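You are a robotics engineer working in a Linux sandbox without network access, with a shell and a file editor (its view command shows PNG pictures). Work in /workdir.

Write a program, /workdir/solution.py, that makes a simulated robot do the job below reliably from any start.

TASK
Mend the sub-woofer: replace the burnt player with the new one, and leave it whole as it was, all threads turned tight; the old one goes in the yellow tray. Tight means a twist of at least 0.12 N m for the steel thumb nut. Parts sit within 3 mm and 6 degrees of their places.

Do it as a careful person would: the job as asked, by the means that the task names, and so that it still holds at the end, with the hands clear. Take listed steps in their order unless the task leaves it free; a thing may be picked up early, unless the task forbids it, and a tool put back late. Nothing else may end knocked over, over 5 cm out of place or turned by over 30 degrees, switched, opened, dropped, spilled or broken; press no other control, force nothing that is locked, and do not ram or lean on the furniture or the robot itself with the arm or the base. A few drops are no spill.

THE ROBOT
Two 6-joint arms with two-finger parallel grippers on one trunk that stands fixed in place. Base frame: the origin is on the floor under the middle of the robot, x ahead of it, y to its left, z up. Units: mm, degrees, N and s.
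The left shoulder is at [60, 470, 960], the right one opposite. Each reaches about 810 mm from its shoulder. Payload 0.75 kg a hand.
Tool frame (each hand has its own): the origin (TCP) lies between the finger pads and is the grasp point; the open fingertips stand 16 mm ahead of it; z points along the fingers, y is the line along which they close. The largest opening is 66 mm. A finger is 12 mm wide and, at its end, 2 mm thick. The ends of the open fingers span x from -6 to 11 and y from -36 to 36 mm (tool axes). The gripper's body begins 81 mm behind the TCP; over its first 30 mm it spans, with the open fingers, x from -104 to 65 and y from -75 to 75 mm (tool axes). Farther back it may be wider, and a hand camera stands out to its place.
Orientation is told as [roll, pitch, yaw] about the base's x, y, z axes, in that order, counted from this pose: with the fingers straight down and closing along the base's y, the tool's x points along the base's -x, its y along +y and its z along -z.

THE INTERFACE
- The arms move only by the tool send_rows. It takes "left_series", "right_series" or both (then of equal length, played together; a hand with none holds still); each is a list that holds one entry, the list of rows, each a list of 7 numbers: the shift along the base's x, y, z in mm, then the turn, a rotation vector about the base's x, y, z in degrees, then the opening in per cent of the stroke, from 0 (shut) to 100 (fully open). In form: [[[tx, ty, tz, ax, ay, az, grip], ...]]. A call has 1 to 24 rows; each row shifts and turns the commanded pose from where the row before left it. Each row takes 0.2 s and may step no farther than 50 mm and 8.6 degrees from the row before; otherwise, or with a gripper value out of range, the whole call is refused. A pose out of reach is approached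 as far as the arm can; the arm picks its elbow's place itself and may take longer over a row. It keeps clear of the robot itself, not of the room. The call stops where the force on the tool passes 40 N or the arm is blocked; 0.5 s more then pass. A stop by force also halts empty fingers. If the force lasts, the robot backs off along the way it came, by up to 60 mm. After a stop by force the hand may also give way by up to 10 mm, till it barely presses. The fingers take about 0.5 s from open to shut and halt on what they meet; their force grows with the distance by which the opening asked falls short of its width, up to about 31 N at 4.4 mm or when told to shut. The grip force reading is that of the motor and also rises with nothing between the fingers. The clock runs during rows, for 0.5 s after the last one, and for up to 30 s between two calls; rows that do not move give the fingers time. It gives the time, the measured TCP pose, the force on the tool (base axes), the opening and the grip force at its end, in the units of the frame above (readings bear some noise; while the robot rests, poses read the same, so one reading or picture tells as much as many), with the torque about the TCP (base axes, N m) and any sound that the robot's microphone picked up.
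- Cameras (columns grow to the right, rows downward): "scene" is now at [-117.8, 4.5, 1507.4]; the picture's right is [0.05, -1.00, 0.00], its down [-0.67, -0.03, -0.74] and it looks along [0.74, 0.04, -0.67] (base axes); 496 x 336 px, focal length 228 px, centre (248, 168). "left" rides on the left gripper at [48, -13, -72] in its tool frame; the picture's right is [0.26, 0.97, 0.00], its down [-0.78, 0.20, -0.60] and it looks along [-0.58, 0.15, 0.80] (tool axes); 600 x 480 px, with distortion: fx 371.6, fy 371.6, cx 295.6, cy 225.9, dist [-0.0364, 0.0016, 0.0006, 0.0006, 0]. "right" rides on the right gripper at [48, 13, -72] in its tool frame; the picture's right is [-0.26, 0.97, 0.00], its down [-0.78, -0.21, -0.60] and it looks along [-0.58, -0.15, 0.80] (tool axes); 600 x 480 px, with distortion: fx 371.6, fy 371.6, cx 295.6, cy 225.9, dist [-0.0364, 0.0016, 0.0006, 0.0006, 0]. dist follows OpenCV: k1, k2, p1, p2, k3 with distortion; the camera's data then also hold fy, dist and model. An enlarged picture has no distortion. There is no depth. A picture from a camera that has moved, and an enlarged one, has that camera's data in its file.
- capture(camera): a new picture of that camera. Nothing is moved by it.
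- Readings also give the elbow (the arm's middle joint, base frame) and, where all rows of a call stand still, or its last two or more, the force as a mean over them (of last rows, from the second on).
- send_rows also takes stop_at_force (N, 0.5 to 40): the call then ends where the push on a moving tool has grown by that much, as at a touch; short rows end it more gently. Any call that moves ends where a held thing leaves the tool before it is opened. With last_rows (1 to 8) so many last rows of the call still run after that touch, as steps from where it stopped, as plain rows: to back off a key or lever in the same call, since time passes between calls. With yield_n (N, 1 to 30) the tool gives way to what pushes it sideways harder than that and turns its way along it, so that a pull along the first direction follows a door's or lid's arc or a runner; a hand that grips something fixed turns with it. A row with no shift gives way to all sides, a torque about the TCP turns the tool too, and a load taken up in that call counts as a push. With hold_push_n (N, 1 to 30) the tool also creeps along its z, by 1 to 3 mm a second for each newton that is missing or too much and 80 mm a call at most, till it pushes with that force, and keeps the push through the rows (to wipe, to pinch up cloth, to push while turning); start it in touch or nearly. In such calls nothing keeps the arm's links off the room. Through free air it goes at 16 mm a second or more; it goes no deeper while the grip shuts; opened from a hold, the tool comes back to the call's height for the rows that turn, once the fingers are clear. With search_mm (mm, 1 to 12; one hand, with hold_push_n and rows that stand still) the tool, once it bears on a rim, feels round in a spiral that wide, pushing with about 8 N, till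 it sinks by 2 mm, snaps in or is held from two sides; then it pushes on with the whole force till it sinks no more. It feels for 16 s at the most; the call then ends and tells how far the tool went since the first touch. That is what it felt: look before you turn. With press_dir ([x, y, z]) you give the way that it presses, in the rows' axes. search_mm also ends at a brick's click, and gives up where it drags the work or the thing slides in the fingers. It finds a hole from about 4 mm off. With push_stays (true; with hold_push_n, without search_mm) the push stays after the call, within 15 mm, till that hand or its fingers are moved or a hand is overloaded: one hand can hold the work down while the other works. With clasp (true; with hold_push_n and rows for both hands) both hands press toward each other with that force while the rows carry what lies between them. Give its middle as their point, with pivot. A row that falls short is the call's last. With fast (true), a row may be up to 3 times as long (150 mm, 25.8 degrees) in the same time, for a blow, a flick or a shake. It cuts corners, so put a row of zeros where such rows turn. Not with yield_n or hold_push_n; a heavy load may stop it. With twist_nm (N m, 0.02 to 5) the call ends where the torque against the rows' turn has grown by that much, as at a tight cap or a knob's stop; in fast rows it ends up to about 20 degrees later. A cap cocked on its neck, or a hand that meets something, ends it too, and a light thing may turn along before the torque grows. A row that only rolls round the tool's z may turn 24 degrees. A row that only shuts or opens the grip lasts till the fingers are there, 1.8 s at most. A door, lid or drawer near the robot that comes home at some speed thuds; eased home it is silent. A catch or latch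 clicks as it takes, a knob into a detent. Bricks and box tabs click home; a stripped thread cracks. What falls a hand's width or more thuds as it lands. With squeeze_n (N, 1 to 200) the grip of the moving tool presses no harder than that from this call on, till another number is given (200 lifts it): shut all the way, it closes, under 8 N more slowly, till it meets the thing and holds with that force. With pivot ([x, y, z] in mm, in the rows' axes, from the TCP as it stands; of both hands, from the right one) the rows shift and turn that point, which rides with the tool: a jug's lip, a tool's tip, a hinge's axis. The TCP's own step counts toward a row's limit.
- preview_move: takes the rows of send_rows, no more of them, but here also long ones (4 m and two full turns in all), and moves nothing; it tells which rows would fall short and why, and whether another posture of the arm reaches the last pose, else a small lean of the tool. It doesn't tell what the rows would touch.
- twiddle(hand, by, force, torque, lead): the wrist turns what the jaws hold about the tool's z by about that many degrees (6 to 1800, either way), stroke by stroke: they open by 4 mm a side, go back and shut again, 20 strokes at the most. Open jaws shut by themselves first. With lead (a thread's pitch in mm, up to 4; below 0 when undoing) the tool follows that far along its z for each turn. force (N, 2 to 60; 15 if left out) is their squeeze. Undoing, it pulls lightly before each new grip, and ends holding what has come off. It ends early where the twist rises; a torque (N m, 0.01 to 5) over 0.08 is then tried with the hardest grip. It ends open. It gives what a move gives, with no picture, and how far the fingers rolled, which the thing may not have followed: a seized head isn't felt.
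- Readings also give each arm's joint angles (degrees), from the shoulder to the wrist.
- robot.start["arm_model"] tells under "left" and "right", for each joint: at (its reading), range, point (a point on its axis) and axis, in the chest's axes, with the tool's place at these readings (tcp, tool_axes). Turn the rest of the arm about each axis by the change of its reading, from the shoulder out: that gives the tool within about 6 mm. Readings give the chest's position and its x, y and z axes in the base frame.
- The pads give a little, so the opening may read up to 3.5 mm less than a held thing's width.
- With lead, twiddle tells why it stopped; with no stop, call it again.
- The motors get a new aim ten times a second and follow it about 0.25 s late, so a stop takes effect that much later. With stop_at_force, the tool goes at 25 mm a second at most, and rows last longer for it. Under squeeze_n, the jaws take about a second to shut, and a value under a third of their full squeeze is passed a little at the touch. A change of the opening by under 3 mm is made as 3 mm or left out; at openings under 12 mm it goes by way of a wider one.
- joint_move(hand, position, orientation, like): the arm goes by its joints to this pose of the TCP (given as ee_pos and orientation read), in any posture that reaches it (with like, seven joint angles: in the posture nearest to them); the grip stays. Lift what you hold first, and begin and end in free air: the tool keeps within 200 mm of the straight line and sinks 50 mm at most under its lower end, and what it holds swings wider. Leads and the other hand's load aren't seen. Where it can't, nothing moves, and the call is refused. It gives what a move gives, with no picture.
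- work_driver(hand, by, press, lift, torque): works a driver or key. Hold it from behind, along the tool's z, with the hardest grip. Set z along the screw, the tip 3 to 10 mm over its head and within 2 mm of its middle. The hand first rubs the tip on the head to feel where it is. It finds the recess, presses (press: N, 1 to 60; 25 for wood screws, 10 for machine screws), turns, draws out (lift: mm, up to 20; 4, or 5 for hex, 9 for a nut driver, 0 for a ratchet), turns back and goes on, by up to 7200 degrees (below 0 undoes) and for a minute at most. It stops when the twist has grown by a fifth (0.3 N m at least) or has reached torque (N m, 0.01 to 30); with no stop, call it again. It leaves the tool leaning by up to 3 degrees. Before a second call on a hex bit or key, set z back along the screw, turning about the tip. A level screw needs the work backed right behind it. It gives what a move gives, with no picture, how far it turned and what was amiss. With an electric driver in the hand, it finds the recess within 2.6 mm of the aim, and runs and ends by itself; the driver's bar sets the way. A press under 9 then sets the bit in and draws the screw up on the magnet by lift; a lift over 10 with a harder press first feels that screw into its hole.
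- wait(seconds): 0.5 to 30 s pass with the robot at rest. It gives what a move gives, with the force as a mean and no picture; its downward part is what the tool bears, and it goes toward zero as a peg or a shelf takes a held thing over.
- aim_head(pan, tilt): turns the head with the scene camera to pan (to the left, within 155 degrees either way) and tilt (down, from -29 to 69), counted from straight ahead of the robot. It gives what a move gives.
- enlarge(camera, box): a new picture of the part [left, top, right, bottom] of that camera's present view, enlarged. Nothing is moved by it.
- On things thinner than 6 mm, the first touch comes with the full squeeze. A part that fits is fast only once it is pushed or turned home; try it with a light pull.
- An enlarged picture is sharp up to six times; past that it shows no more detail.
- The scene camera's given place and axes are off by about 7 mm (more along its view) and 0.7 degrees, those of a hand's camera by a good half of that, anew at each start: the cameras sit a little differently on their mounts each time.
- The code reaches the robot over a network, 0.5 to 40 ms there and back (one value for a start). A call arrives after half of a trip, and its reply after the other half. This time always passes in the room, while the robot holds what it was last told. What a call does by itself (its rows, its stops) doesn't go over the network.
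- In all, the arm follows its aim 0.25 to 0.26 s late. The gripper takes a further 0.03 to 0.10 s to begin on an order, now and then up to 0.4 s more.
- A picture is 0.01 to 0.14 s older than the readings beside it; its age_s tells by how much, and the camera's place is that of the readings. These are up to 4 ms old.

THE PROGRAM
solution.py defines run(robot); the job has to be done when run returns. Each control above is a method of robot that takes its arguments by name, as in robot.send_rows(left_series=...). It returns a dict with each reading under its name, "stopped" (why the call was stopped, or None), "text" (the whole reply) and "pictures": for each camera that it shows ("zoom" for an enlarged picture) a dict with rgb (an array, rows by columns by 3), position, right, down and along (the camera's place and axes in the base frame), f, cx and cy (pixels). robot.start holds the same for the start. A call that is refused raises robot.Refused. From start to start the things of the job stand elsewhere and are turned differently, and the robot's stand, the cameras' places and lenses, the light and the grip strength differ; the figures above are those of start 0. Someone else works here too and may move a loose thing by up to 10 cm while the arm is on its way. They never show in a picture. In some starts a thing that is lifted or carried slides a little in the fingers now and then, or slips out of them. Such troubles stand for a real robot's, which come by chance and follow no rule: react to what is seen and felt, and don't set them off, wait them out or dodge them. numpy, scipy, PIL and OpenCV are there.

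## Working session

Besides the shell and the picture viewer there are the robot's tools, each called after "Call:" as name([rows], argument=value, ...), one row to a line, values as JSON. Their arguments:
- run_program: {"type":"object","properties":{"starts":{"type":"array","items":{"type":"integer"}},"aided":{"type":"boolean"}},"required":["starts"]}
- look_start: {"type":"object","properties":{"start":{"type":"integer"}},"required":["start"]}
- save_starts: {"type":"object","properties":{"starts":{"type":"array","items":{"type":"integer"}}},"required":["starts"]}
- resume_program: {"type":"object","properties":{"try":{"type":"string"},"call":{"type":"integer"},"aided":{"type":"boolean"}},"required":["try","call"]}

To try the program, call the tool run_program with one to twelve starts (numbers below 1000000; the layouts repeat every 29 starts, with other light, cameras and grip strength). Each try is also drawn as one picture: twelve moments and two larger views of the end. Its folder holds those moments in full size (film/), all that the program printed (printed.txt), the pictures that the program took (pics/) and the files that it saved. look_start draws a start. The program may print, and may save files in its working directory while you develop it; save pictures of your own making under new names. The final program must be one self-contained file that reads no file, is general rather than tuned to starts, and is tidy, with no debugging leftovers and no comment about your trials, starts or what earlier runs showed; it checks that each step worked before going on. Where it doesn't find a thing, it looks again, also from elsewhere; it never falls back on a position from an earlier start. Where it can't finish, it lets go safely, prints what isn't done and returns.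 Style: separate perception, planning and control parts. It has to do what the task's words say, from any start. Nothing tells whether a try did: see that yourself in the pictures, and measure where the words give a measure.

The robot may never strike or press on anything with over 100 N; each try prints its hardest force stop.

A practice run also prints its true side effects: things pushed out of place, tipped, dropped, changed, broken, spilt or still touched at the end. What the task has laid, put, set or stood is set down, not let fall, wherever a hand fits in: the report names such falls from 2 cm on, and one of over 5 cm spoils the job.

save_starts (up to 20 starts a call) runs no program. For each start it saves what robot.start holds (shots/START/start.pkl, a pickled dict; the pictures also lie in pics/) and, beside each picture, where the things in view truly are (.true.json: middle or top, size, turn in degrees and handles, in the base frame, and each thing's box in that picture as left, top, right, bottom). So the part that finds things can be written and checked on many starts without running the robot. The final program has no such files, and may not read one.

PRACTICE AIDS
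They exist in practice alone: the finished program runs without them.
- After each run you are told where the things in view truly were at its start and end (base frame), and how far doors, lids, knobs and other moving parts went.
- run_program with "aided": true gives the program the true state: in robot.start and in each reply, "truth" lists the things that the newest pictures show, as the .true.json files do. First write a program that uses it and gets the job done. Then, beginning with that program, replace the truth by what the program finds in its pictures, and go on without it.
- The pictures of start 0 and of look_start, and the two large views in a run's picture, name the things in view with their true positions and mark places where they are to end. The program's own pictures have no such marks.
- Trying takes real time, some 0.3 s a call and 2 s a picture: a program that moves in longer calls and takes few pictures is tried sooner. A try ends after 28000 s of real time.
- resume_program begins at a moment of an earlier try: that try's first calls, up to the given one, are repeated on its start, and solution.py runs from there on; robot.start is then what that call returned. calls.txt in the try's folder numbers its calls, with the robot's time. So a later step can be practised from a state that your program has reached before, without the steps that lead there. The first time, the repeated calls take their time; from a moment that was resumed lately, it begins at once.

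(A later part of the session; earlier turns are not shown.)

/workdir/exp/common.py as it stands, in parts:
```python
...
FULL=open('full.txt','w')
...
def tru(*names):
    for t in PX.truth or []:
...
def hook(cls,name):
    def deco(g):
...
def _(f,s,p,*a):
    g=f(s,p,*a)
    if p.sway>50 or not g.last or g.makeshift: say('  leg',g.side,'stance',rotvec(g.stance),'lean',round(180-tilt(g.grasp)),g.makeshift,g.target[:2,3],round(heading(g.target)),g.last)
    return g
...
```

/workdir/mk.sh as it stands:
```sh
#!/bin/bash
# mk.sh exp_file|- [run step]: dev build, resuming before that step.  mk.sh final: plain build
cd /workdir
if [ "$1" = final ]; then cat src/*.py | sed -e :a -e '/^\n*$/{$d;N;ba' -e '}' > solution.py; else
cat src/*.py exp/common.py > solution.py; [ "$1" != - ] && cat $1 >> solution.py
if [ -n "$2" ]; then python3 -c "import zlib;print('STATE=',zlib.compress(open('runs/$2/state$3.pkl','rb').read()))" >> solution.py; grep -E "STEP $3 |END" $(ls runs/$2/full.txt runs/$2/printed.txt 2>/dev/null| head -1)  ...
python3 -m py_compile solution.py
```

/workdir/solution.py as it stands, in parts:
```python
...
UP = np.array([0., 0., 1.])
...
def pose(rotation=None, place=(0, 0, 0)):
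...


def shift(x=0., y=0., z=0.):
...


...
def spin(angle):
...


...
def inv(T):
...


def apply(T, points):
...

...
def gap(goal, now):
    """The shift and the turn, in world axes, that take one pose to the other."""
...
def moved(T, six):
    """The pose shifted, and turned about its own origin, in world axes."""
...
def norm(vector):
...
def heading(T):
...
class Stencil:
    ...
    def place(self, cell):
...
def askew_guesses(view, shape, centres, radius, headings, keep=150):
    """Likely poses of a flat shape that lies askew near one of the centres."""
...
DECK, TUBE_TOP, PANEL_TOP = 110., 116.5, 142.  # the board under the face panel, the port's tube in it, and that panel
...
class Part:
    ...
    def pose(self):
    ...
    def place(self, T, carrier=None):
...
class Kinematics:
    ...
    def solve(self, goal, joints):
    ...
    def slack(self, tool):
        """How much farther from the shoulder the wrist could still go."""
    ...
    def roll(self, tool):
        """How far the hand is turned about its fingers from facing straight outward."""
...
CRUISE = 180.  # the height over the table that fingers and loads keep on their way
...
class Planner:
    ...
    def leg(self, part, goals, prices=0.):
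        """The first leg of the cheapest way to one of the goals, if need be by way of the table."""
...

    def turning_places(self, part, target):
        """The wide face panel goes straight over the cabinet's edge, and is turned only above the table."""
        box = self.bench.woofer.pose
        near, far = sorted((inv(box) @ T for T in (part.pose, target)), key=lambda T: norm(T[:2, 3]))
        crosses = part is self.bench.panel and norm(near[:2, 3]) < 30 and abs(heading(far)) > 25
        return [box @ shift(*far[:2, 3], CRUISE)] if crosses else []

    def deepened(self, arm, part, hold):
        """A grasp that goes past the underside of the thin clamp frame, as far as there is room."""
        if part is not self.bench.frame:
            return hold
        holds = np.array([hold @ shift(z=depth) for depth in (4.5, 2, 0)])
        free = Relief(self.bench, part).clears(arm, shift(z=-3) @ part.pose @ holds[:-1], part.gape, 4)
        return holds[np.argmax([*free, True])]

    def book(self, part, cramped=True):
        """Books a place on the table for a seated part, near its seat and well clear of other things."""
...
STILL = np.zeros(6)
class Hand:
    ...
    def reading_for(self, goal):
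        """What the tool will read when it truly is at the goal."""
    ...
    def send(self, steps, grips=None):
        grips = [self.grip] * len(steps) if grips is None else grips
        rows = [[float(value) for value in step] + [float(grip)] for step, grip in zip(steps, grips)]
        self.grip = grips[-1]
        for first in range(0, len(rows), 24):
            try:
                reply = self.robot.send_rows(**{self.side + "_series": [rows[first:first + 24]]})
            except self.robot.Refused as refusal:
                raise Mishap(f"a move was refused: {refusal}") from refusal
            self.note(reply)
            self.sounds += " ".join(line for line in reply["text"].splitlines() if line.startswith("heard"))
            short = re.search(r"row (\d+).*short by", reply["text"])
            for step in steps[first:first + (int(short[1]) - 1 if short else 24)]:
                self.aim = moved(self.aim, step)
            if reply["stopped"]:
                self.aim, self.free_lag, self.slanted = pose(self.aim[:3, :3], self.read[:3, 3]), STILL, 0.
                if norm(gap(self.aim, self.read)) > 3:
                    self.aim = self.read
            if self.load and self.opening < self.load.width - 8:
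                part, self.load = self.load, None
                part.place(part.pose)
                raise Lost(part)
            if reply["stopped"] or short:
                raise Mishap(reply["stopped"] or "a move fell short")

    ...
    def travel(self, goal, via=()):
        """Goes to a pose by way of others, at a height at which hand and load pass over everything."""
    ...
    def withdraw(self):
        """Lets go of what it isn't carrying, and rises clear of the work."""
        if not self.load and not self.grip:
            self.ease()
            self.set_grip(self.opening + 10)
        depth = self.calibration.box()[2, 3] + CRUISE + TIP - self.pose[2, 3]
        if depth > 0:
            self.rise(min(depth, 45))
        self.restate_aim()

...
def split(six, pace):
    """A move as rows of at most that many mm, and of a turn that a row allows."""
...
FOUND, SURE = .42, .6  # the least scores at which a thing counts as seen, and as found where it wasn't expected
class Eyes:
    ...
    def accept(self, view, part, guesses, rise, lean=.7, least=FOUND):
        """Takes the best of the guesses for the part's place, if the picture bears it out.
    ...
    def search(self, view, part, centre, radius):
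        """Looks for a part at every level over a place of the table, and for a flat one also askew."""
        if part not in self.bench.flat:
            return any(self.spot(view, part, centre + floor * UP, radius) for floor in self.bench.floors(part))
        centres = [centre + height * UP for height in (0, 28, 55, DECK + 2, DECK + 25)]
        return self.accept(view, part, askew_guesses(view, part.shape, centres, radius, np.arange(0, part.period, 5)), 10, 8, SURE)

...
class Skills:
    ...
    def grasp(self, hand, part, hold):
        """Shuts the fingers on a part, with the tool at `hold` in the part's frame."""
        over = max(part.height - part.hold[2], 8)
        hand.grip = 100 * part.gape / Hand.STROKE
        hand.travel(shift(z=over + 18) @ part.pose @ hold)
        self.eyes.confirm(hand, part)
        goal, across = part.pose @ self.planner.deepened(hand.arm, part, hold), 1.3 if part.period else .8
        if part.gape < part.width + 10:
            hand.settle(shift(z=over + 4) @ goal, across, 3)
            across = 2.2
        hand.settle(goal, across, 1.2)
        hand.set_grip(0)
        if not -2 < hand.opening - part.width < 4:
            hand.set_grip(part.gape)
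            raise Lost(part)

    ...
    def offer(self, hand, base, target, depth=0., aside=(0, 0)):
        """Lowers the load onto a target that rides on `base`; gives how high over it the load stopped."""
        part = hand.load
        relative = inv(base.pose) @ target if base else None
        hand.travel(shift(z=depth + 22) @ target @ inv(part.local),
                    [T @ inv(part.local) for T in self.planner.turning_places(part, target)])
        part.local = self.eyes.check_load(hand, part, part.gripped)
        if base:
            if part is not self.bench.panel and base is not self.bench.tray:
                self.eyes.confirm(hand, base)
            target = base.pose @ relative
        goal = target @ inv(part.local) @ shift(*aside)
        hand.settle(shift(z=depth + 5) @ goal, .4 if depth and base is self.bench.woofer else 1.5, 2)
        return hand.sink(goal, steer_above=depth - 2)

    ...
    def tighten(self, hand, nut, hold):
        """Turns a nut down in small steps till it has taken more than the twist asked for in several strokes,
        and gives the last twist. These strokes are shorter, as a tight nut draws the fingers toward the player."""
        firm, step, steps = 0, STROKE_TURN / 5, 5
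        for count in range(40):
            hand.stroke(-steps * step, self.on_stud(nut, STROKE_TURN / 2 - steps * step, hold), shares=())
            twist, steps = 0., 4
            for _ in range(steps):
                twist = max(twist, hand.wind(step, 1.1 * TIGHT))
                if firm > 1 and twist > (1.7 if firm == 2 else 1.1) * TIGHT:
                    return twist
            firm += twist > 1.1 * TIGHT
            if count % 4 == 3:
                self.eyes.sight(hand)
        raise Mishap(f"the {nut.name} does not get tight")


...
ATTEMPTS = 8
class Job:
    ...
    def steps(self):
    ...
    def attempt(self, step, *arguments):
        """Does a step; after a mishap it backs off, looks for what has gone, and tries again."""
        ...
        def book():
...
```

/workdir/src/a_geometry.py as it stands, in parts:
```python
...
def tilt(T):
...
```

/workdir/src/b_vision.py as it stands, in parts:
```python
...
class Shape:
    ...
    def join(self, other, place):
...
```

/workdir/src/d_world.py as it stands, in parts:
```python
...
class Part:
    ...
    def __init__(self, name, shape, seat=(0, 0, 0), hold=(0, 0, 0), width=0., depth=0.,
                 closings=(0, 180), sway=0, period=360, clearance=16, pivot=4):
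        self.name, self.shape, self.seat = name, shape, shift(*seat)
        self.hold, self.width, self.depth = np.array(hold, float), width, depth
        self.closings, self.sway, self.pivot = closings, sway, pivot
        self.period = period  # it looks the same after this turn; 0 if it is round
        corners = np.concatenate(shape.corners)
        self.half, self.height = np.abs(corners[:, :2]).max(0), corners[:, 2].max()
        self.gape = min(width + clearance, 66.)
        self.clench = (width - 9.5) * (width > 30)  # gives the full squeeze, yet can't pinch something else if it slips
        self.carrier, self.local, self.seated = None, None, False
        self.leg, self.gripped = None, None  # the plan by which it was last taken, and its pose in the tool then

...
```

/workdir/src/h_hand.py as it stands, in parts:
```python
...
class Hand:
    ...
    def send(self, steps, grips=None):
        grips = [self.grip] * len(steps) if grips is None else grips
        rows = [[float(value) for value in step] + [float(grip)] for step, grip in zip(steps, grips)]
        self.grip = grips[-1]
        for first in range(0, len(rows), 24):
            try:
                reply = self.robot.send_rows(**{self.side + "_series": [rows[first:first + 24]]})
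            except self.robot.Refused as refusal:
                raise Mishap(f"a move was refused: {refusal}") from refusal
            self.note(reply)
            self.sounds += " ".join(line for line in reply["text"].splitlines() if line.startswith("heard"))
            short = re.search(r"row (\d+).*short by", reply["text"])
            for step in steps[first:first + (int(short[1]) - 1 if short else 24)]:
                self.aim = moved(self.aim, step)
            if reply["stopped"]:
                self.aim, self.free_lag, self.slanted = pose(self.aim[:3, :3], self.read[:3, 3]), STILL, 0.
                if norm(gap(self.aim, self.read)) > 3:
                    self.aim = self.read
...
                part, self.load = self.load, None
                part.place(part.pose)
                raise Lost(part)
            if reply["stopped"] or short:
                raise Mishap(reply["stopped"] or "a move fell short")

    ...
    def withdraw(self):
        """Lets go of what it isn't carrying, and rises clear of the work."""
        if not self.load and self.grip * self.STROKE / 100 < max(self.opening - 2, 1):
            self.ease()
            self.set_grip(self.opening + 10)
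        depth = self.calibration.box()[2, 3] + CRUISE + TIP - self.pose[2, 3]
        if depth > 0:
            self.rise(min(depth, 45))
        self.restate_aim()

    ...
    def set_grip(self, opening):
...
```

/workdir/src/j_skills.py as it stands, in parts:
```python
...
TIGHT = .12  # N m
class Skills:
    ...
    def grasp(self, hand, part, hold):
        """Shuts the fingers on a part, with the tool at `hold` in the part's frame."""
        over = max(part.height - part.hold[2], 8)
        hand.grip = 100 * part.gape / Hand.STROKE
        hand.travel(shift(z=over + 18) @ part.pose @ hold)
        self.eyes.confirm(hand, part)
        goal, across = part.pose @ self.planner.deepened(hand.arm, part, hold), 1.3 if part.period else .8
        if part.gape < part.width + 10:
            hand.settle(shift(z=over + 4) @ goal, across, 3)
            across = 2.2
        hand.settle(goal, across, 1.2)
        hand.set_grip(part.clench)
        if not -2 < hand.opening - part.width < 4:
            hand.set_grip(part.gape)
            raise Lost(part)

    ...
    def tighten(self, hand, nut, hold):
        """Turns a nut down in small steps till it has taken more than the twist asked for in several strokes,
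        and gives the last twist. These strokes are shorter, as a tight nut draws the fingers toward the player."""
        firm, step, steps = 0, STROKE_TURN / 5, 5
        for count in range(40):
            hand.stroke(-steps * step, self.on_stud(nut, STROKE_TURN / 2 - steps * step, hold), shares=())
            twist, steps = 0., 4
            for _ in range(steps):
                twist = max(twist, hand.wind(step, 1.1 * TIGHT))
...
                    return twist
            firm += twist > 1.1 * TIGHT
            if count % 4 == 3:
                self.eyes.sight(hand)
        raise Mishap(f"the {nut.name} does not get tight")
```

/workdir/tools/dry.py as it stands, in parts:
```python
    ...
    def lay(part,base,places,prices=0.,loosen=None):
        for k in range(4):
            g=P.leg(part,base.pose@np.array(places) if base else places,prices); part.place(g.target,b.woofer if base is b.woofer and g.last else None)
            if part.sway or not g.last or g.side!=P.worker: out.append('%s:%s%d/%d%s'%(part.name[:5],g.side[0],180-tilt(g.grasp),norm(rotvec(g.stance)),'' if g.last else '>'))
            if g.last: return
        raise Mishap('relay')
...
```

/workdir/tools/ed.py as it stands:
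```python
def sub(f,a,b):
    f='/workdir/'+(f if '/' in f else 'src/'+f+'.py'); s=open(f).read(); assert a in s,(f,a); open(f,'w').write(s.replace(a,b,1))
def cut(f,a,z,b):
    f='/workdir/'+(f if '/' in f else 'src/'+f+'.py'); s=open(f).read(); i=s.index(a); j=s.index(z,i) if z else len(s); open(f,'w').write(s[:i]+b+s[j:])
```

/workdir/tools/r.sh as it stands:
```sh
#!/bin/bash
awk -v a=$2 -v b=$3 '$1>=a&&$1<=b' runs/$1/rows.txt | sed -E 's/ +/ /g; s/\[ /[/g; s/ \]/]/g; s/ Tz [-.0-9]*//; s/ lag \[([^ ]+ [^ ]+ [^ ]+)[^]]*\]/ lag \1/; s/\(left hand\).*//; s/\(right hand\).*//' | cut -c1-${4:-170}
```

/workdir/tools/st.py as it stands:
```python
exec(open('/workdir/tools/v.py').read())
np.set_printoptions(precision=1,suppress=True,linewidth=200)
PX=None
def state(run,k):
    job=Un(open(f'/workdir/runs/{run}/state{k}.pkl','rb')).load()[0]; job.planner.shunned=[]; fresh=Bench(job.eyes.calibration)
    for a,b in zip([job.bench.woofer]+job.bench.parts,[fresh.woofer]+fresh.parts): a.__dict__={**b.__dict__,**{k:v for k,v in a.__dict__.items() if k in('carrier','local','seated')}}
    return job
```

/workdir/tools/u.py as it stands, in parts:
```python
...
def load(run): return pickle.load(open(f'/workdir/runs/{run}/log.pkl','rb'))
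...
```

```bash
cd /workdir; for r in runs/04[2-9]_* runs/05[0-5]_*; do [ -f $r/full.txt ] || continue; grep -E ' load m.* w 5[0-9]' $r/full.txt | sed -E 's/.*load m([.0-9]*) n[0-9]* /\1 /; s/ +/ /g; s/\[ ?//; s/ ?\] w//' | awk -v r=${r#runs/} '{ if ($4>2 || $5>3 || $5<-3|| $6>4 || $6<-4 || $1<.45) printf "%s m%s z%.0f droop%.0f swing%.0f roll%.0f w%s\n", r,$1,$4,$5,$6,$7,$8}'; done | paste - - ; cat runs/04[2-9]_*/full.txt runs/05[0-5]_*/full.txt | grep -cE ' load m.* w 5[0-9]'; for a in 054_start92 061_start2015 047_start16; do n=$(grep -m1 "MISHAP the face panel is not.*come_down" runs/$a/full.txt | awk '{print $1}'); echo $a; tools/r.sh $a $((n-3)) $n 140;  done
```

```text
042_start10 m0.54 z4 droop-1 swing-0 roll1 w57.5	042_start2 m0.60 z1 droop0 swing-6 roll1 w57.4
042_start2 m0.52 z-0 droop1 swing4 roll0 w57.4	042_start2 m0.43 z-1 droop1 swing0 roll4 w57.4
042_start2 m0.53 z-0 droop1 swing5 roll0 w57.4	042_start2 m0.40 z-1 droop1 swing1 roll4 w57.4
042_start2 m0.51 z-0 droop1 swing6 roll0 w57.4	042_start2 m0.34 z7 droop-0 swing0 roll1 w57.4
044_start16 m0.56 z1 droop0 swing-4 roll0 w57.4	044_start2 m0.61 z1 droop0 swing-4 roll1 w57.4
047_start26 m0.44 z4 droop-1 swing-4 roll-0 w57.1	048_start0 m0.30 z0 droop0 swing0 roll0 w57.6
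048_start0 m0.54 z4 droop3 swing0 roll-0 w57.6	049_start3 m0.73 z5 droop-3 swing-1 roll2 w57.4
050_start40 m0.55 z1 droop1 swing4 roll0 w57.4	051_start61 m0.69 z2 droop-1 swing-0 roll1 w57.4
051_start67 m0.73 z4 droop-2 swing-3 roll1 w57.3	051_start69 m0.72 z4 droop-1 swing4 roll1 w57.5
051_start72 m0.72 z1 droop0 swing-5 roll1 w57.4	052_start73 m0.72 z1 droop0 swing-5 roll1 w57.2
053_start111 m0.70 z1 droop0 swing-5 roll1 w57.3	053_start81 m0.70 z1 droop0 swing-5 roll1 w57.3
053_start85 m0.77 z1 droop-0 swing-5 roll0 w57.4	053_start88 m0.62 z1 droop-0 swing4 roll0 w57.3
053_start90 m0.71 z3 droop-0 swing2 roll1 w57.3	053_start90 m0.64 z5 droop-2 swing-1 roll2 w57.3
054_start105 m0.63 z1 droop-1 swing4 roll0 w57.4	055_start122 m0.67 z5 droop-2 swing-0 roll-0 w57.3
435
054_start92
267 382.7 l 2 [0.6 -0.2 3. -0.2 -0.3 -0.] tip [63.2 -4.2 156.1] F [-4.3 4.3 -5.1] w 57.4 lag 3.4 -1. 12.7
268 383.6 l 2 [-0. 0.4 3. 0. 0. 0.] tip [63.5 -4.4 158.9] F [-3.9 3.8 -4.2] w 57.4 lag 3.1 -0.4 12.9
269 384.9 l 4 [0.5 -0.4 19. -0.2 -0.2 -0.] tip [63.5 -4.2 168.9] F [1.4 -1.5 -6.1] w 57.4 lag 3.5 -0.8 21.9
270 388.1 l 33 [-109. 278.2 -138.9 1.5 0.9 90.2] tip [19.1 150.6 216.8] F [0.7 0.4 0.] w 0.0 lag 0. 0. 0. stopped in row 11 
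061_start2015
252 346.7 l 2 [0.5 -0.2 3. -0.2 -0.3 -0.] tip [66.3 -9.8 154.9] F [-5. 3.8 -9.3] w 57.3 lag 7.4 -2.6 31.7
253 347.6 l 2 [0.5 -0.2 3. -0.2 -0.3 -0.] tip [69.1 -12.3 162.5] F [10.2 -7.2 -2.9] w 57.3 lag 5.2 -0.8 26.9
254 348.9 l 4 [-3.8 2.3 15. 1. 1.7 0.] tip [67.8 -11.2 186.] F [-3.2 3.3 -5.4] w 57.3 lag 2.5 0.7 18.4
255 351.5 l 24 [-33. 190.6 -152.8 3. 4.3 1.7] tip [53.5 156.8 217.] F [-3.7 0.5 -2.3] w 0.0 lag 0. 0. 0. stopped in row 8 
047_start16
274 404.7 l 2 [0. 0.6 3. -0.2 -0.2 -0.] tip [64.4 -5.7 157.2] F [6.9 -7.3 -1.7] w 57.4 lag 2.1 0.5 18.2
275 405.6 l 2 [0.2 0.4 3. -0.3 -0.3 -0.] tip [64.4 -5.5 158.7] F [8.9 -9.7 -1.9] w 57.4 lag 2.3 0.9 19.7
276 407.0 l 4 [-0.4 0.4 15. 0.2 0.2 0.] tip [63.6 -4.5 173.6] F [-0.2 0.8 -5.1] w 57.4 lag 2.6 0.4 19.8
277 410.7 l 37 [-98.4 283.5 -142. -1.6 0.9 88.8] tip [8.2 176.4 212.4] F [0.8 -0.5 0.4] w 0.0 lag 0. 0. 0. stopped in row 14 
```

```bash
cd /workdir; mkdir -p old/src_063 && cp src/*.py old/src_063/ && cp old/src_060/*.py src/; python3 - <<'E'
exec(open('tools/ed.py').read())
sub('d_world','''        self.gape = min(width + clearance, 66.)
''','''        self.gape = min(width + clearance, 66.)
        self.clench = (width - 9.5) * (width > 30)  # gives the full squeeze, yet pinches nothing else if the part slips
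''')
sub('h_hand','''self.opening < self.load.width - 8:''','''self.opening < self.load.width - 6:''')
sub('h_hand','''        if not self.load and not self.grip:
''','''        if not self.load and self.grip * self.STROKE / 100 < max(self.opening - 2, 1):
''')
sub('j_skills','''        hand.set_grip(0)
''','''        hand.set_grip(part.clench)
''')
sub('j_skills','''twist > (1.7 if firm == 2 else 1.1) * TIGHT''','''twist > (1.7 if firm < 5 else 1.1) * TIGHT''')
E
sed -i 's/p.sway>50/not p.plumb/' exp/common.py; sed -i "s/if part.sway or not g.last/if not part.plumb or not g.last/" tools/dry.py
cat > /tmp/sim2d.py <<'E'
import numpy as np
def sim(L,c,vx,tilt,h,mu,zeta):
    # arrays over cases; SI units. body: rectangle L x 32, COM 22 above its foot; cabinet y<.075, z<.113
    n=len(c); k2=(L*.325)**2; y=c.copy(); z=h+.022+np.abs(np.sin(tilt))*L/2; th=tilt.copy(); vy=vx.copy(); vz=np.zeros(n); w=np.zeros(n)
    dt=1e-4; K=4e4; D=2*zeta*np.sqrt(K); E,H=.075,.113
    def push(py,pz,ny,nz,pen):
        ry,rz=py-y,pz-z; uy,uz=vy-w*rz,vz+w*ry; un=uy*ny+uz*nz; ut=-uy*nz+uz*ny
        f=np.where(pen>0,np.maximum(K*pen-D*un,0),0); t=-mu*f*np.tanh(ut/.01)
        fy,fz=f*ny-t*nz,f*nz+t*ny; return np.array([fy,fz,ry*fz-rz*fy])
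    for i in range(12000):
        F=np.zeros((3,n)); C,S=np.cos(th),np.sin(th)
        for a in(-.5,.5):
            for b in(-.022,.010):
                py=y+C*a*L-S*b; pz=z+S*a*L+C*b
                F+=push(py,pz,0,1,-pz); ins=(py<E)&(pz<H); top=(H-pz)<(E-py)
                F+=push(py,pz,1.*~top,1.*top,np.where(ins,np.minimum(H-pz,E-py),0))
        u=C*(E-y)+S*(H-z); v=-S*(E-y)+C*(H-z); p=np.array([v+.022,.010-v,u+L/2,L/2-u]); j=p.argmin(0)
        nu=np.choose(j,[0,0,1,-1]); nv=np.choose(j,[1,-1,0,0]); F+=push(E+0*y,H+0*y,C*nu-S*nv,S*nu+C*nv,p.min(0))
        vy+=F[0]*dt; vz+=(F[1]-9.81)*dt; w+=F[2]/k2*dt; y+=vy*dt; z+=vz*dt; th+=w*dt
    return -np.degrees(th)
cs=np.arange(60,171,10)/1e3; cases=[(L,vx,t,h,mu,ze) for mu,ze in((.5,.5),(1,.5)) for L,vx,t,h in((.15,.22,0,.185),(.15,-.22,0,.185),(.15,.05,0,.185),(.15,.22,0,.165),(.15,.22,20,.17),(.21,.22,0,.185),(.21,-.22,0,.185),(.21,.05,0,.185),(.21,.22,0,.165),(.21,.22,15,.17))]
A=np.repeat(np.array(cases),len(cs),0); r=sim(A[:,0],np.tile(cs,len(cases)),A[:,1],np.radians(A[:,2]),A[:,3],A[:,4],A[:,5]).reshape(len(cases),-1)
print(' '*34,' '.join('%4d'%(c*1e3) for c in cs))
for c,x in zip(cases,r): print('%-34s'%(c,),' '.join('%4d'%v for v in x))
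E
python3 /tmp/sim2d.py
```

```text
                                     60   70   80   90  100  110  120  130  140  150  160  170
(0.15, 0.22, 0, 0.185, 0.5, 0.5)    180  180  180  180   49   38    0    0    0    0    0    0
(0.15, -0.22, 0, 0.185, 0.5, 0.5)     0    0    0    0  180  180  180  180  180   53   50   39
(0.15, 0.05, 0, 0.185, 0.5, 0.5)    180  180  180  180  180  180   49   38   18    0    0    0
(0.15, 0.22, 0, 0.165, 0.5, 0.5)    180  180  180  180   50   40   30    0    0    0    0    0
(0.15, 0.22, 20, 0.17, 0.5, 0.5)    180  180  180   45   11    0    0    0    0    0    0    0
(0.21, 0.22, 0, 0.185, 0.5, 0.5)    179   50   47   43   40   37   35   33    0    0    0    0
(0.21, -0.22, 0, 0.185, 0.5, 0.5)     0    0    0   54  180  180   52   47   44   41   38   36
(0.21, 0.05, 0, 0.185, 0.5, 0.5)     59  180   56   50   47   43   40   38   35   33    0    0
(0.21, 0.22, 0, 0.165, 0.5, 0.5)    180   53   47   44   41   38   36   34   32    0    0    0
(0.21, 0.22, 15, 0.17, 0.5, 0.5)    180  176   45   41   38   36   33    0    0    0    0    0
(0.15, 0.22, 0, 0.185, 1, 0.5)      180  180  180  180   50   41   33    0    0    0    0    0
(0.15, -0.22, 0, 0.185, 1, 0.5)       0    0    0    0  180  180  180  180  180  180   43   36
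(0.15, 0.05, 0, 0.185, 1, 0.5)      180  180  180  180  180  180   50   41   34    0    0    0
(0.15, 0.22, 0, 0.165, 1, 0.5)      180  180  180  180   50   43   35    0    0    0    0    0
(0.15, 0.22, 20, 0.17, 1, 0.5)      180  180  180   38   20    0    0    0    0    0    0    0
(0.21, 0.22, 0, 0.185, 1, 0.5)      180   52   48   44   41   38   35   33   26   21    0    0
(0.21, -0.22, 0, 0.185, 1, 0.5)       0    0    0  180  180  180   55   48   45   42   39   36
(0.21, 0.05, 0, 0.185, 1, 0.5)      180  180  180   51   48   44   41   38   35   34   25   22
(0.21, 0.22, 0, 0.165, 1, 0.5)      180   57   49   45   41   39   36   34   33   25    0    0
(0.21, 0.22, 15, 0.17, 1, 0.5)      180   49   45   41   38   36   33   23   13    0    0    0
```

```bash
cd /workdir; grep -n "def askew_guesses" -B2 -A32 src/b_vision.py; grep -n "def guesses_near" -A14 src/b_vision.py; grep -n "def best_standing" -A22 src/b_vision.py; grep -n "def roll" -B12 -A14 src/e_model.py
```

```text
370-
371-
372:def askew_guesses(view, shape, centres, radius, headings, keep=150):
373-    """Likely poses of a flat shape that lies askew near one of the centres."""
374-    found = []
375-    for centre in centres:
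376-        stencil = Stencil(view, shape, centre, radius)
377-        for roll, pitch in grid(np.arange(-60, 61, 15), np.arange(-30, 31, 15)):
378-            peaks = []
379-            for R in Rotation.from_euler("xyz", grid([roll], [pitch], headings), degrees=True).as_matrix():
380-                if R[:, 2] @ unit(stencil.eye) > .45:
381-                    scores = stencil.scores(R)
382-                    peaks.append((scores.max(), stencil, R, centre + stencil.place(divmod(scores.argmax(), len(scores)))))
383-            found += sorted(peaks, key=lambda peak: -peak[0])[:2]
384-    guesses = []
385-    for _, stencil, R, place in sorted(found, key=lambda peak: -peak[0])[:keep]:
386-        seen, T = apply(inv(view.pose), place + stencil.flattened(stencil.marks @ R.T)), inv(view.pose) @ pose(R, place)
387-        rotation, place = cv2.solvePnPRefineLM(stencil.marks, seen[:, :2] / seen[:, 2:], np.eye(3), None,
388-                                               np.radians(rotvec(T)), T[:3, 3].copy())
389-        guesses.append(view.pose @ pose(turn(np.degrees(rotation.ravel())), place.ravel()))
390-    return guesses
391-
392-
393-def best_standing(view, shape, guesses, rise=2., lean=.7):
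394-    """Refines guesses of where a shape stands; gives the best one's score, from 0 to 1, and pose."""
395-    best, back = (0., None), inv(view.pose)
396-    for guess in guesses:
397-        fit = refine(view, shape, back @ guess, back @ shift(*guess[:3, 3]), (10, 10, rise, lean, lean, 10),
398-                     widths=(4, 3, 2, 1.5, 1, 1))
399-        score = fit.support / (fit.count + .1 * len(shape.points)) * colour_match(view, shape, fit.T)
400-        if score > best[0]:
401-            best = score, view.pose @ fit.T
402-    return best
403-
404-
366:def guesses_near(view, shape, T):
367-    """Likely poses of a shape that lies within a centimetre of T, and slopes like it."""
368-    guesses = overhead_guesses(view, shape, T[:3, 3], 10, heading(T) + np.arange(-8, 9, 4), 3)
369-    return [guess @ slope(T) for guess in guesses + [shift(*aside) @ level(T) for aside in grid((0, -4, 4), (0, -4, 4))]]
370-
371-
372-def askew_guesses(view, shape, centres, radius, headings, keep=150):
373-    """Likely poses of a flat shape that lies askew near one of the centres."""
374-    found = []
375-    for centre in centres:
376-        stencil = Stencil(view, shape, centre, radius)
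377-        for roll, pitch in grid(np.arange(-60, 61, 15), np.arange(-30, 31, 15)):
378-            peaks = []
379-            for R in Rotation.from_euler("xyz", grid([roll], [pitch], headings), degrees=True).as_matrix():
380-                if R[:, 2] @ unit(stencil.eye) > .45:
393:def best_standing(view, shape, guesses, rise=2., lean=.7):
394-    """Refines guesses of where a shape stands; gives the best one's score, from 0 to 1, and pose."""
395-    best, back = (0., None), inv(view.pose)
396-    for guess in guesses:
397-        fit = refine(view, shape, back @ guess, back @ shift(*guess[:3, 3]), (10, 10, rise, lean, lean, 10),
398-                     widths=(4, 3, 2, 1.5, 1, 1))
399-        score = fit.support / (fit.count + .1 * len(shape.points)) * colour_match(view, shape, fit.T)
400-        if score > best[0]:
401-            best = score, view.pose @ fit.T
402-    return best
403-
404-
405-def fit_fingers(views, shapes, told):
406-    """Fits the tool's pose in its camera to the fingers at several openings; gives a score and the pose."""
407-    def fit_all(views, T, widths):
408-        merits = []
409-        for view, shape in zip(views, shapes):
410-            fit = refine(view, shape, told, np.eye(4), (4, 4, 4, .4, .4, .4), T, widths)
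411-            T, widths, merits = fit.T, widths[-3:], merits + [fit.merit]
412-        return np.mean(merits), T
413-
414-    plain = [view.silhouettes() for view in views]
415-    score, T = max((fit_all(plain, told @ shift(*start), (12, 8, 6, 4, 3, 2, 1.5, 1.5))
55-        reach = np.linalg.norm(way, axis=-1, keepdims=True)
56-        pitch = np.arcsin(way[..., 2:] / reach) - np.arccos(np.minimum(reach / self.full_reach, 1))
57-        forearm = np.cos(pitch) * self.outward(self.wrist(tool)) + np.sin(pitch) * UP
58-        return np.degrees(np.arccos(np.clip((forearm * tool[..., :3, 2]).sum(-1), -1, 1)))
59-
60-    def outward(self, place):
61-        return unit((place - self.shoulder) * (1, 1, 0))
62-
63-    def bearing(self, place):
64-        away = place - self.shoulder
65-        return np.degrees(np.arctan2(away[..., 1], away[..., 0]))
66-
67:    def roll(self, tool):
68-        """How far the hand is turned about its fingers from facing straight outward."""
69-        R = tool[..., :3, :3] @ FINGERS_DOWN
70-        yaw = np.degrees(np.arctan2(R[..., 1, 0] - R[..., 0, 1], R[..., 0, 0] + R[..., 1, 1]))
71-        return wrap(yaw - self.bearing(tool[..., :3, 3]))
72-
73-
74-class Calibration:
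75-    """A Kalman filter over both arms' errors and the sub-woofer's place, fed by the hand cameras.
76-
77-    For each arm: six joint offsets, three sags under gravity, the foot's and the camera's mount.
78-    For the sub-woofer: x, y, z and heading."""
79-    ARM_SPREAD = np.r_[1.2, 1, 1.2, 3, 3, 3, .5, .5, .5, 1.5, 1.5, 2, .2, .2, .1, .4, .4, .4, .15, .15, .15]
80-    NOISE = np.r_[.25, .25, .25, .07, .07, .07]
81-
```

```bash
cd /workdir; python3 - <<'E'
exec(open('tools/ed.py').read())
cut('g_plan','    def turning_places','    def deepened','''    def crossing(self, part, target):
        """The places by way of which a held part goes to a target. The face panel crosses the cabinet's edge
        lengthwise: if it falls there, it comes to lean on the cabinet rather than to lie on its face."""
        box, arm = self.bench.woofer.pose, self.arms[part.leg.side]
        here, there = (apply(inv(box), T[:3, 3])[:2] for T in (part.pose, target))
        near, far = sorted((here, there), key=norm)
        if part is not self.bench.panel or norm(near) > 60 or norm(far) < 140:
            return []
        course = box @ spin(np.degrees(np.arctan2(far[1], far[0])))
        ways = [[course @ shift(out, 0, CRUISE) @ spin(angle) for out in (30, max(norm(far), 200))] for angle in (0, 180)]
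        way = min(ways, key=lambda way: abs(arm.roll(way[0] @ inv(part.local))))
        return way if near is here else way[::-1]

''')
sub('j_skills','self.planner.turning_places(part, target)','self.planner.crossing(part, target)')
sub('b_vision','def askew_guesses(view, shape, centres, radius, headings, keep=150):','def askew_guesses(view, shape, centres, radius, headings, steepest, keep=150):')
sub('b_vision','np.arange(-30, 31, 15)):','np.arange(-steepest, steepest + 1, 15)):')
sub('b_vision','"""Likely poses of a flat shape that lies askew near one of the centres."""','"""Likely poses of a flat shape that lies askew near one of the centres, with its length no steeper than told."""')
sub('i_eyes','''        centres = [centre + height * UP for height in (0, 28, 55, DECK + 2, DECK + 25)]
        return self.accept(view, part, askew_guesses(view, part.shape, centres, radius, np.arange(0, part.period, 5)), 10, 8, SURE)''',
'''        centres = [centre + height * UP for height in (0, 28, 55, 82, DECK + 2, DECK + 25)]
        steepest = 60 if part is self.bench.panel else 30
        guesses = askew_guesses(view, part.shape, centres, radius, np.arange(0, part.period, 5), steepest)
        return self.accept(view, part, guesses, 10, 8, SURE)''')
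E
cat > exp/pd.py <<'E'
STOP=5; ATTEMPTS=5; RNG=np.random.default_rng(); ARMED=[]
def after(job):
    for n in range(2):
        CTX.append('5'); say('STEP off'); ARMED[:]=[1]; job.attempt(job.park,job.bench.panel)
        CTX.append('16'); say('STEP on'); ARMED[:]=[1]; job.attempt(job.push_on,job.bench.panel,(12,0,32)); tru('panel')
    print('cycles done')
@hook(Hand,'come_down')
def _(f,h,way,aim):
    if h.load and ARMED and len(way)>14:
        B=inv(h.calibration.box()); T=inv(h.read)@h.load.pose; c=np.array([norm((B@w@T)[:2,3]) for w in way])
        if c.min()<45 and c.max()>170:
            ARMED.clear(); want=RNG.uniform(60,125) if RNG.random()<.75 else RNG.uniform(5,60)
            i=int(np.abs(c-want).argmin()) if want<60 else next(k for k in range(len(c)-1) if (c[k]-want)*(c[k+1]-want)<=0)
            if want>=60:
                i+=1; d=(want-c[i-1])/(c[i]-c[i-1]); way=list(way); step=gap(way[i],way[i-1])
                way[i-1:i+3]=[moved(way[i-1],step*(d+k)) for k in (-1,0,1,2)] if norm(gap(way[i-1],way[i-2])[:2])>20 or d>.5 else way[i-1:i+3]
            aims=[h.aim]+list(way[:i+3]); steps=[]; grips=[]
            for k,(a,b) in enumerate(zip(aims,aims[1:])):
                s=split(gap(b,a),48); steps+=s; grips+=[h.grip if k<=i else 100.]*len(s)
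            g=h.grip; say('** DROP at %.0f'%want)
            if len(steps)>20: h.send(steps[:-20],grips[:-20]); steps,grips=steps[-20:],grips[-20:]
            h.send(steps+[STILL]*4,grips+[100.]+[g]*3)
    return f(h,way,aim)
@hook(Eyes,'find_again')
def _(f,s,p):
    try: f(s,p)
    finally:
        t=[t for t in PX.truth or [] if p.name[-5:] in t['name'] and 'centre' in t]; B=inv(s.bench.woofer.pose)
        if p in s.bench.flat: say('** found',apply(B@p.pose,p.height/2*UP).round(),round(tilt(p.pose)),'true',*[(apply(B,t['centre']).round().tolist(),t.get('tilt')) for t in t])
_run=run
def run(robot):
    _run(robot); raise SystemExit('dev')
_say=say
def say(*a):
    if 'MISHAP' in str(a[0]): print('%4d %4.0f'%(PX.n,PX.t),*a,file=FULL,flush=True)
    else: _say(*a)
E
./mk.sh exp/pd.py; cat > /tmp/t1.py <<'E'
exec(open('/workdir/tools/st.py').read())
for run in ('055_start126','054_start87','053_start90','055_start146'):
    job=state(run,5); b=job.bench; P=job.planner; p=b.panel; P.booked.clear(); tgt=P.book(p); g=P.leg(p,[tgt]); p.leg=g
    h=job.hands[g.side]; h.read=h.reading_for(p.pose@g.grasp); h.joints=h.arm.solve(h.read,h.joints); h.aim=h.read; p.place(p.pose,h); h.load=p
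    def cd(way,aim):
        B=inv(b.woofer.pose); T=inv(h.read)@p.pose
        print(run,len(way),' '.join('%.0f,%.0f,%.0f/%.0f'%(*(B@w@T)[:3,3],heading(B@w@T)) for w in way[::2]), 'slack %.0f'%min(h.arm.slack(w) for w in way),'tilt %.0f'%max(tilt(w@T) for w in way))
    h.come_down=cd; h.travel(shift(z=22)@tgt@inv(p.local),[T@inv(p.local) for T in P.crossing(p,tgt)])
E
python3 /tmp/t1.py; cp old/final_060.py solution.py
```

```text
055_start126 40 -0,-0,126/0 -0,-0,159/0 -0,-0,191/0 -6,-2,191/8 -15,-5,191/23 -19,-6,191/39 -19,-5,191/54 -16,-0,191/70 -11,8,192/85 -5,22,193/101 -5,22,193/101 -21,96,192/99 -34,171,192/99 -39,208,192/100 -41,208,192/94 -43,209,192/88 -43,209,156/88 -43,209,120/88 -43,209,84/88 -43,209,48/88 slack 31 tilt 4
054_start87 49 -0,0,126/-0 -0,0,159/-0 -0,0,191/-0 -4,-0,191/8 -9,0,190/23 -11,3,190/39 -9,9,189/55 -5,19,189/70 -0,33,188/86 2,42,188/94 -3,83,188/93 -11,166,189/93 -13,208,189/94 -16,201,189/87 -21,190,189/72 -25,182,190/57 -27,178,190/43 -27,176,191/28 -24,177,191/14 -18,179,191/-0 -18,179,174/-0 -18,179,138/-0 -18,179,102/-0 -18,179,66/-0 -18,179,48/-0 slack 32 tilt 3
053_start90 48 -0,0,126/0 -0,0,159/0 -0,0,191/0 -6,-1,191/8 -14,-4,191/23 -17,-5,192/38 -17,-4,193/53 -12,1,193/68 -5,10,194/84 -1,16,195/91 -3,59,194/91 -4,147,194/91 -4,190,193/91 -8,185,193/84 -15,179,192/68 -20,178,192/53 -21,179,191/37 -18,183,191/22 -10,188,191/7 -4,191,191/-0 -4,191,155/-0 -4,191,119/-0 -4,191,83/-0 -4,191,47/-0 slack 54 tilt 3
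055_start146 38 0,0,126/0 0,0,159/0 0,0,191/0 -3,1,191/7 -6,3,190/22 -5,7,190/36 -2,14,190/51 4,24,190/66 11,37,190/80 11,37,190/80 21,112,190/78 33,186,190/79 40,223,190/80 39,225,190/85 39,227,190/89 39,227,154/89 39,227,118/89 39,227,82/89 39,227,46/89 slack 15 tilt 3
```

```bash
cd /workdir && cmp solution.py old/final_060.py && echo same && ls runs 2>/dev/null | tail -5; ls; cat exp/pd.py
```

```text
same
063_start3033
063_start3034
063_start3037
063_start3040
063_start3043
__pycache__
dev.py
exp
mk.sh
old
pics
runs
shots
solution.py
src
start0
tools
view
vis0.py
STOP=5; ATTEMPTS=5; RNG=np.random.default_rng(); ARMED=[]
def after(job):
    for n in range(2):
        CTX.append('5'); say('STEP off'); ARMED[:]=[1]; job.attempt(job.park,job.bench.panel)
        CTX.append('16'); say('STEP on'); ARMED[:]=[1]; job.attempt(job.push_on,job.bench.panel,(12,0,32)); tru('panel')
    print('cycles done')
@hook(Hand,'come_down')
def _(f,h,way,aim):
    if h.load and ARMED and len(way)>14:
        B=inv(h.calibration.box()); T=inv(h.read)@h.load.pose; c=np.array([norm((B@w@T)[:2,3]) for w in way])
        if c.min()<45 and c.max()>170:
            ARMED.clear(); want=RNG.uniform(60,125) if RNG.random()<.75 else RNG.uniform(5,60)
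            i=int(np.abs(c-want).argmin()) if want<60 else next(k for k in range(len(c)-1) if (c[k]-want)*(c[k+1]-want)<=0)
            if want>=60:
                i+=1; d=(want-c[i-1])/(c[i]-c[i-1]); way=list(way); step=gap(way[i],way[i-1])
                way[i-1:i+3]=[moved(way[i-1],step*(d+k)) for k in (-1,0,1,2)] if norm(gap(way[i-1],way[i-2])[:2])>20 or d>.5 else way[i-1:i+3]
            aims=[h.aim]+list(way[:i+3]); steps=[]; grips=[]
            for k,(a,b) in enumerate(zip(aims,aims[1:])):
                s=split(gap(b,a),48); steps+=s; grips+=[h.grip if k<=i else 100.]*len(s)
            g=h.grip; say('** DROP at %.0f'%want)
            if len(steps)>20: h.send(steps[:-20],grips[:-20]); steps,grips=steps[-20:],grips[-20:]
            h.send(steps+[STILL]*4,grips+[100.]+[g]*3)
    return f(h,way,aim)
@hook(Eyes,'find_again')
def _(f,s,p):
    try: f(s,p)
    finally:
        t=[t for t in PX.truth or [] if p.name[-5:] in t['name'] and 'centre' in t]; B=inv(s.bench.woofer.pose)
        if p in s.bench.flat: say('** found',apply(B@p.pose,p.height/2*UP).round(),round(tilt(p.pose)),'true',*[(apply(B,t['centre']).round().tolist(),t.get('tilt')) for t in t])
_run=run
def run(robot):
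    _run(robot); raise SystemExit('dev')
_say=say
def say(*a):
    if 'MISHAP' in str(a[0]): print('%4d %4.0f'%(PX.n,PX.t),*a,file=FULL,flush=True)
    else: _say(*a)
```

```bash
cd /workdir && cat mk.sh && ./mk.sh exp/pd.py && python3 -c "import ast;ast.parse(open('solution.py').read())" && diff <(cat old/src_060/*.py) <(cat src/*.py)
```

```text
#!/bin/bash
# mk.sh exp_file|- [run step]: dev build, resuming before that step.  mk.sh final: plain build
cd /workdir
if [ "$1" = final ]; then cat src/*.py | sed -e :a -e '/^\n*$/{$d;N;ba' -e '}' > solution.py; else
cat src/*.py exp/common.py > solution.py; [ "$1" != - ] && cat $1 >> solution.py
if [ -n "$2" ]; then python3 -c "import zlib;print('STATE=',zlib.compress(open('runs/$2/state$3.pkl','rb').read()))" >> solution.py; grep -E "STEP $3 |END" $(ls runs/$2/full.txt runs/$2/printed.txt 2>/dev/null| head -1) | head -1; fi; fi
python3 -m py_compile solution.py
480,481c480,481
< def askew_guesses(view, shape, centres, radius, headings, keep=150):
<     """Likely poses of a flat shape that lies askew near one of the centres."""
---
> def askew_guesses(view, shape, centres, radius, headings, steepest, keep=150):
>     """Likely poses of a flat shape that lies askew near one of the centres, with its length no steeper than told."""
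485c485
<         for roll, pitch in grid(np.arange(-60, 61, 15), np.arange(-30, 31, 15)):
---
>         for roll, pitch in grid(np.arange(-60, 61, 15), np.arange(-steepest, steepest + 1, 15)):
698a699
>         self.clench = (width - 9.5) * (width > 30)  # gives the full squeeze, yet pinches nothing else if the part slips
1232,1237c1233,1244
<     def turning_places(self, part, target):
<         """The wide face panel goes straight over the cabinet's edge, and is turned only above the table."""
<         box = self.bench.woofer.pose
<         near, far = sorted((inv(box) @ T for T in (part.pose, target)), key=lambda T: norm(T[:2, 3]))
<         crosses = part is self.bench.panel and norm(near[:2, 3]) < 30 and abs(heading(far)) > 25
<         return [box @ shift(*far[:2, 3], CRUISE)] if crosses else []
---
>     def crossing(self, part, target):
>         """The places by way of which a held part goes to a target. The face panel crosses the cabinet's edge
>         lengthwise: if it falls there, it comes to lean on the cabinet rather than to lie on its face."""
>         box, arm = self.bench.woofer.pose, self.arms[part.leg.side]
>         here, there = (apply(inv(box), T[:3, 3])[:2] for T in (part.pose, target))
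>         near, far = sorted((here, there), key=norm)
>         if part is not self.bench.panel or norm(near) > 60 or norm(far) < 140:
>             return []
>         course = box @ spin(np.degrees(np.arctan2(far[1], far[0])))
>         ways = [[course @ shift(out, 0, CRUISE) @ spin(angle) for out in (30, max(norm(far), 200))] for angle in (0, 180)]
>         way = min(ways, key=lambda way: abs(arm.roll(way[0] @ inv(part.local))))
>         return way if near is here else way[::-1]
1422c1429
<             if self.load and self.opening < self.load.width - 8:
---
>             if self.load and self.opening < self.load.width - 6:
1490c1497
<         if not self.load and not self.grip:
---
>         if not self.load and self.grip * self.STROKE / 100 < max(self.opening - 2, 1):
1808,1809c1815,1818
<         centres = [centre + height * UP for height in (0, 28, 55, DECK + 2, DECK + 25)]
<         return self.accept(view, part, askew_guesses(view, part.shape, centres, radius, np.arange(0, part.period, 5)), 10, 8, SURE)
---
>         centres = [centre + height * UP for height in (0, 28, 55, 82, DECK + 2, DECK + 25)]
>         steepest = 60 if part is self.bench.panel else 30
>         guesses = askew_guesses(view, part.shape, centres, radius, np.arange(0, part.period, 5), steepest)
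>         return self.accept(view, part, guesses, 10, 8, SURE)
1926c1935
<         hand.set_grip(0)
---
>         hand.set_grip(part.clench)
1993c2002
<                     [T @ inv(part.local) for T in self.planner.turning_places(part, target)])
---
>                     [T @ inv(part.local) for T in self.planner.crossing(part, target)])
2151c2160
<                 if firm > 1 and twist > (1.7 if firm == 2 else 1.1) * TIGHT:
---
>                 if firm > 1 and twist > (1.7 if firm < 5 else 1.1) * TIGHT:
```

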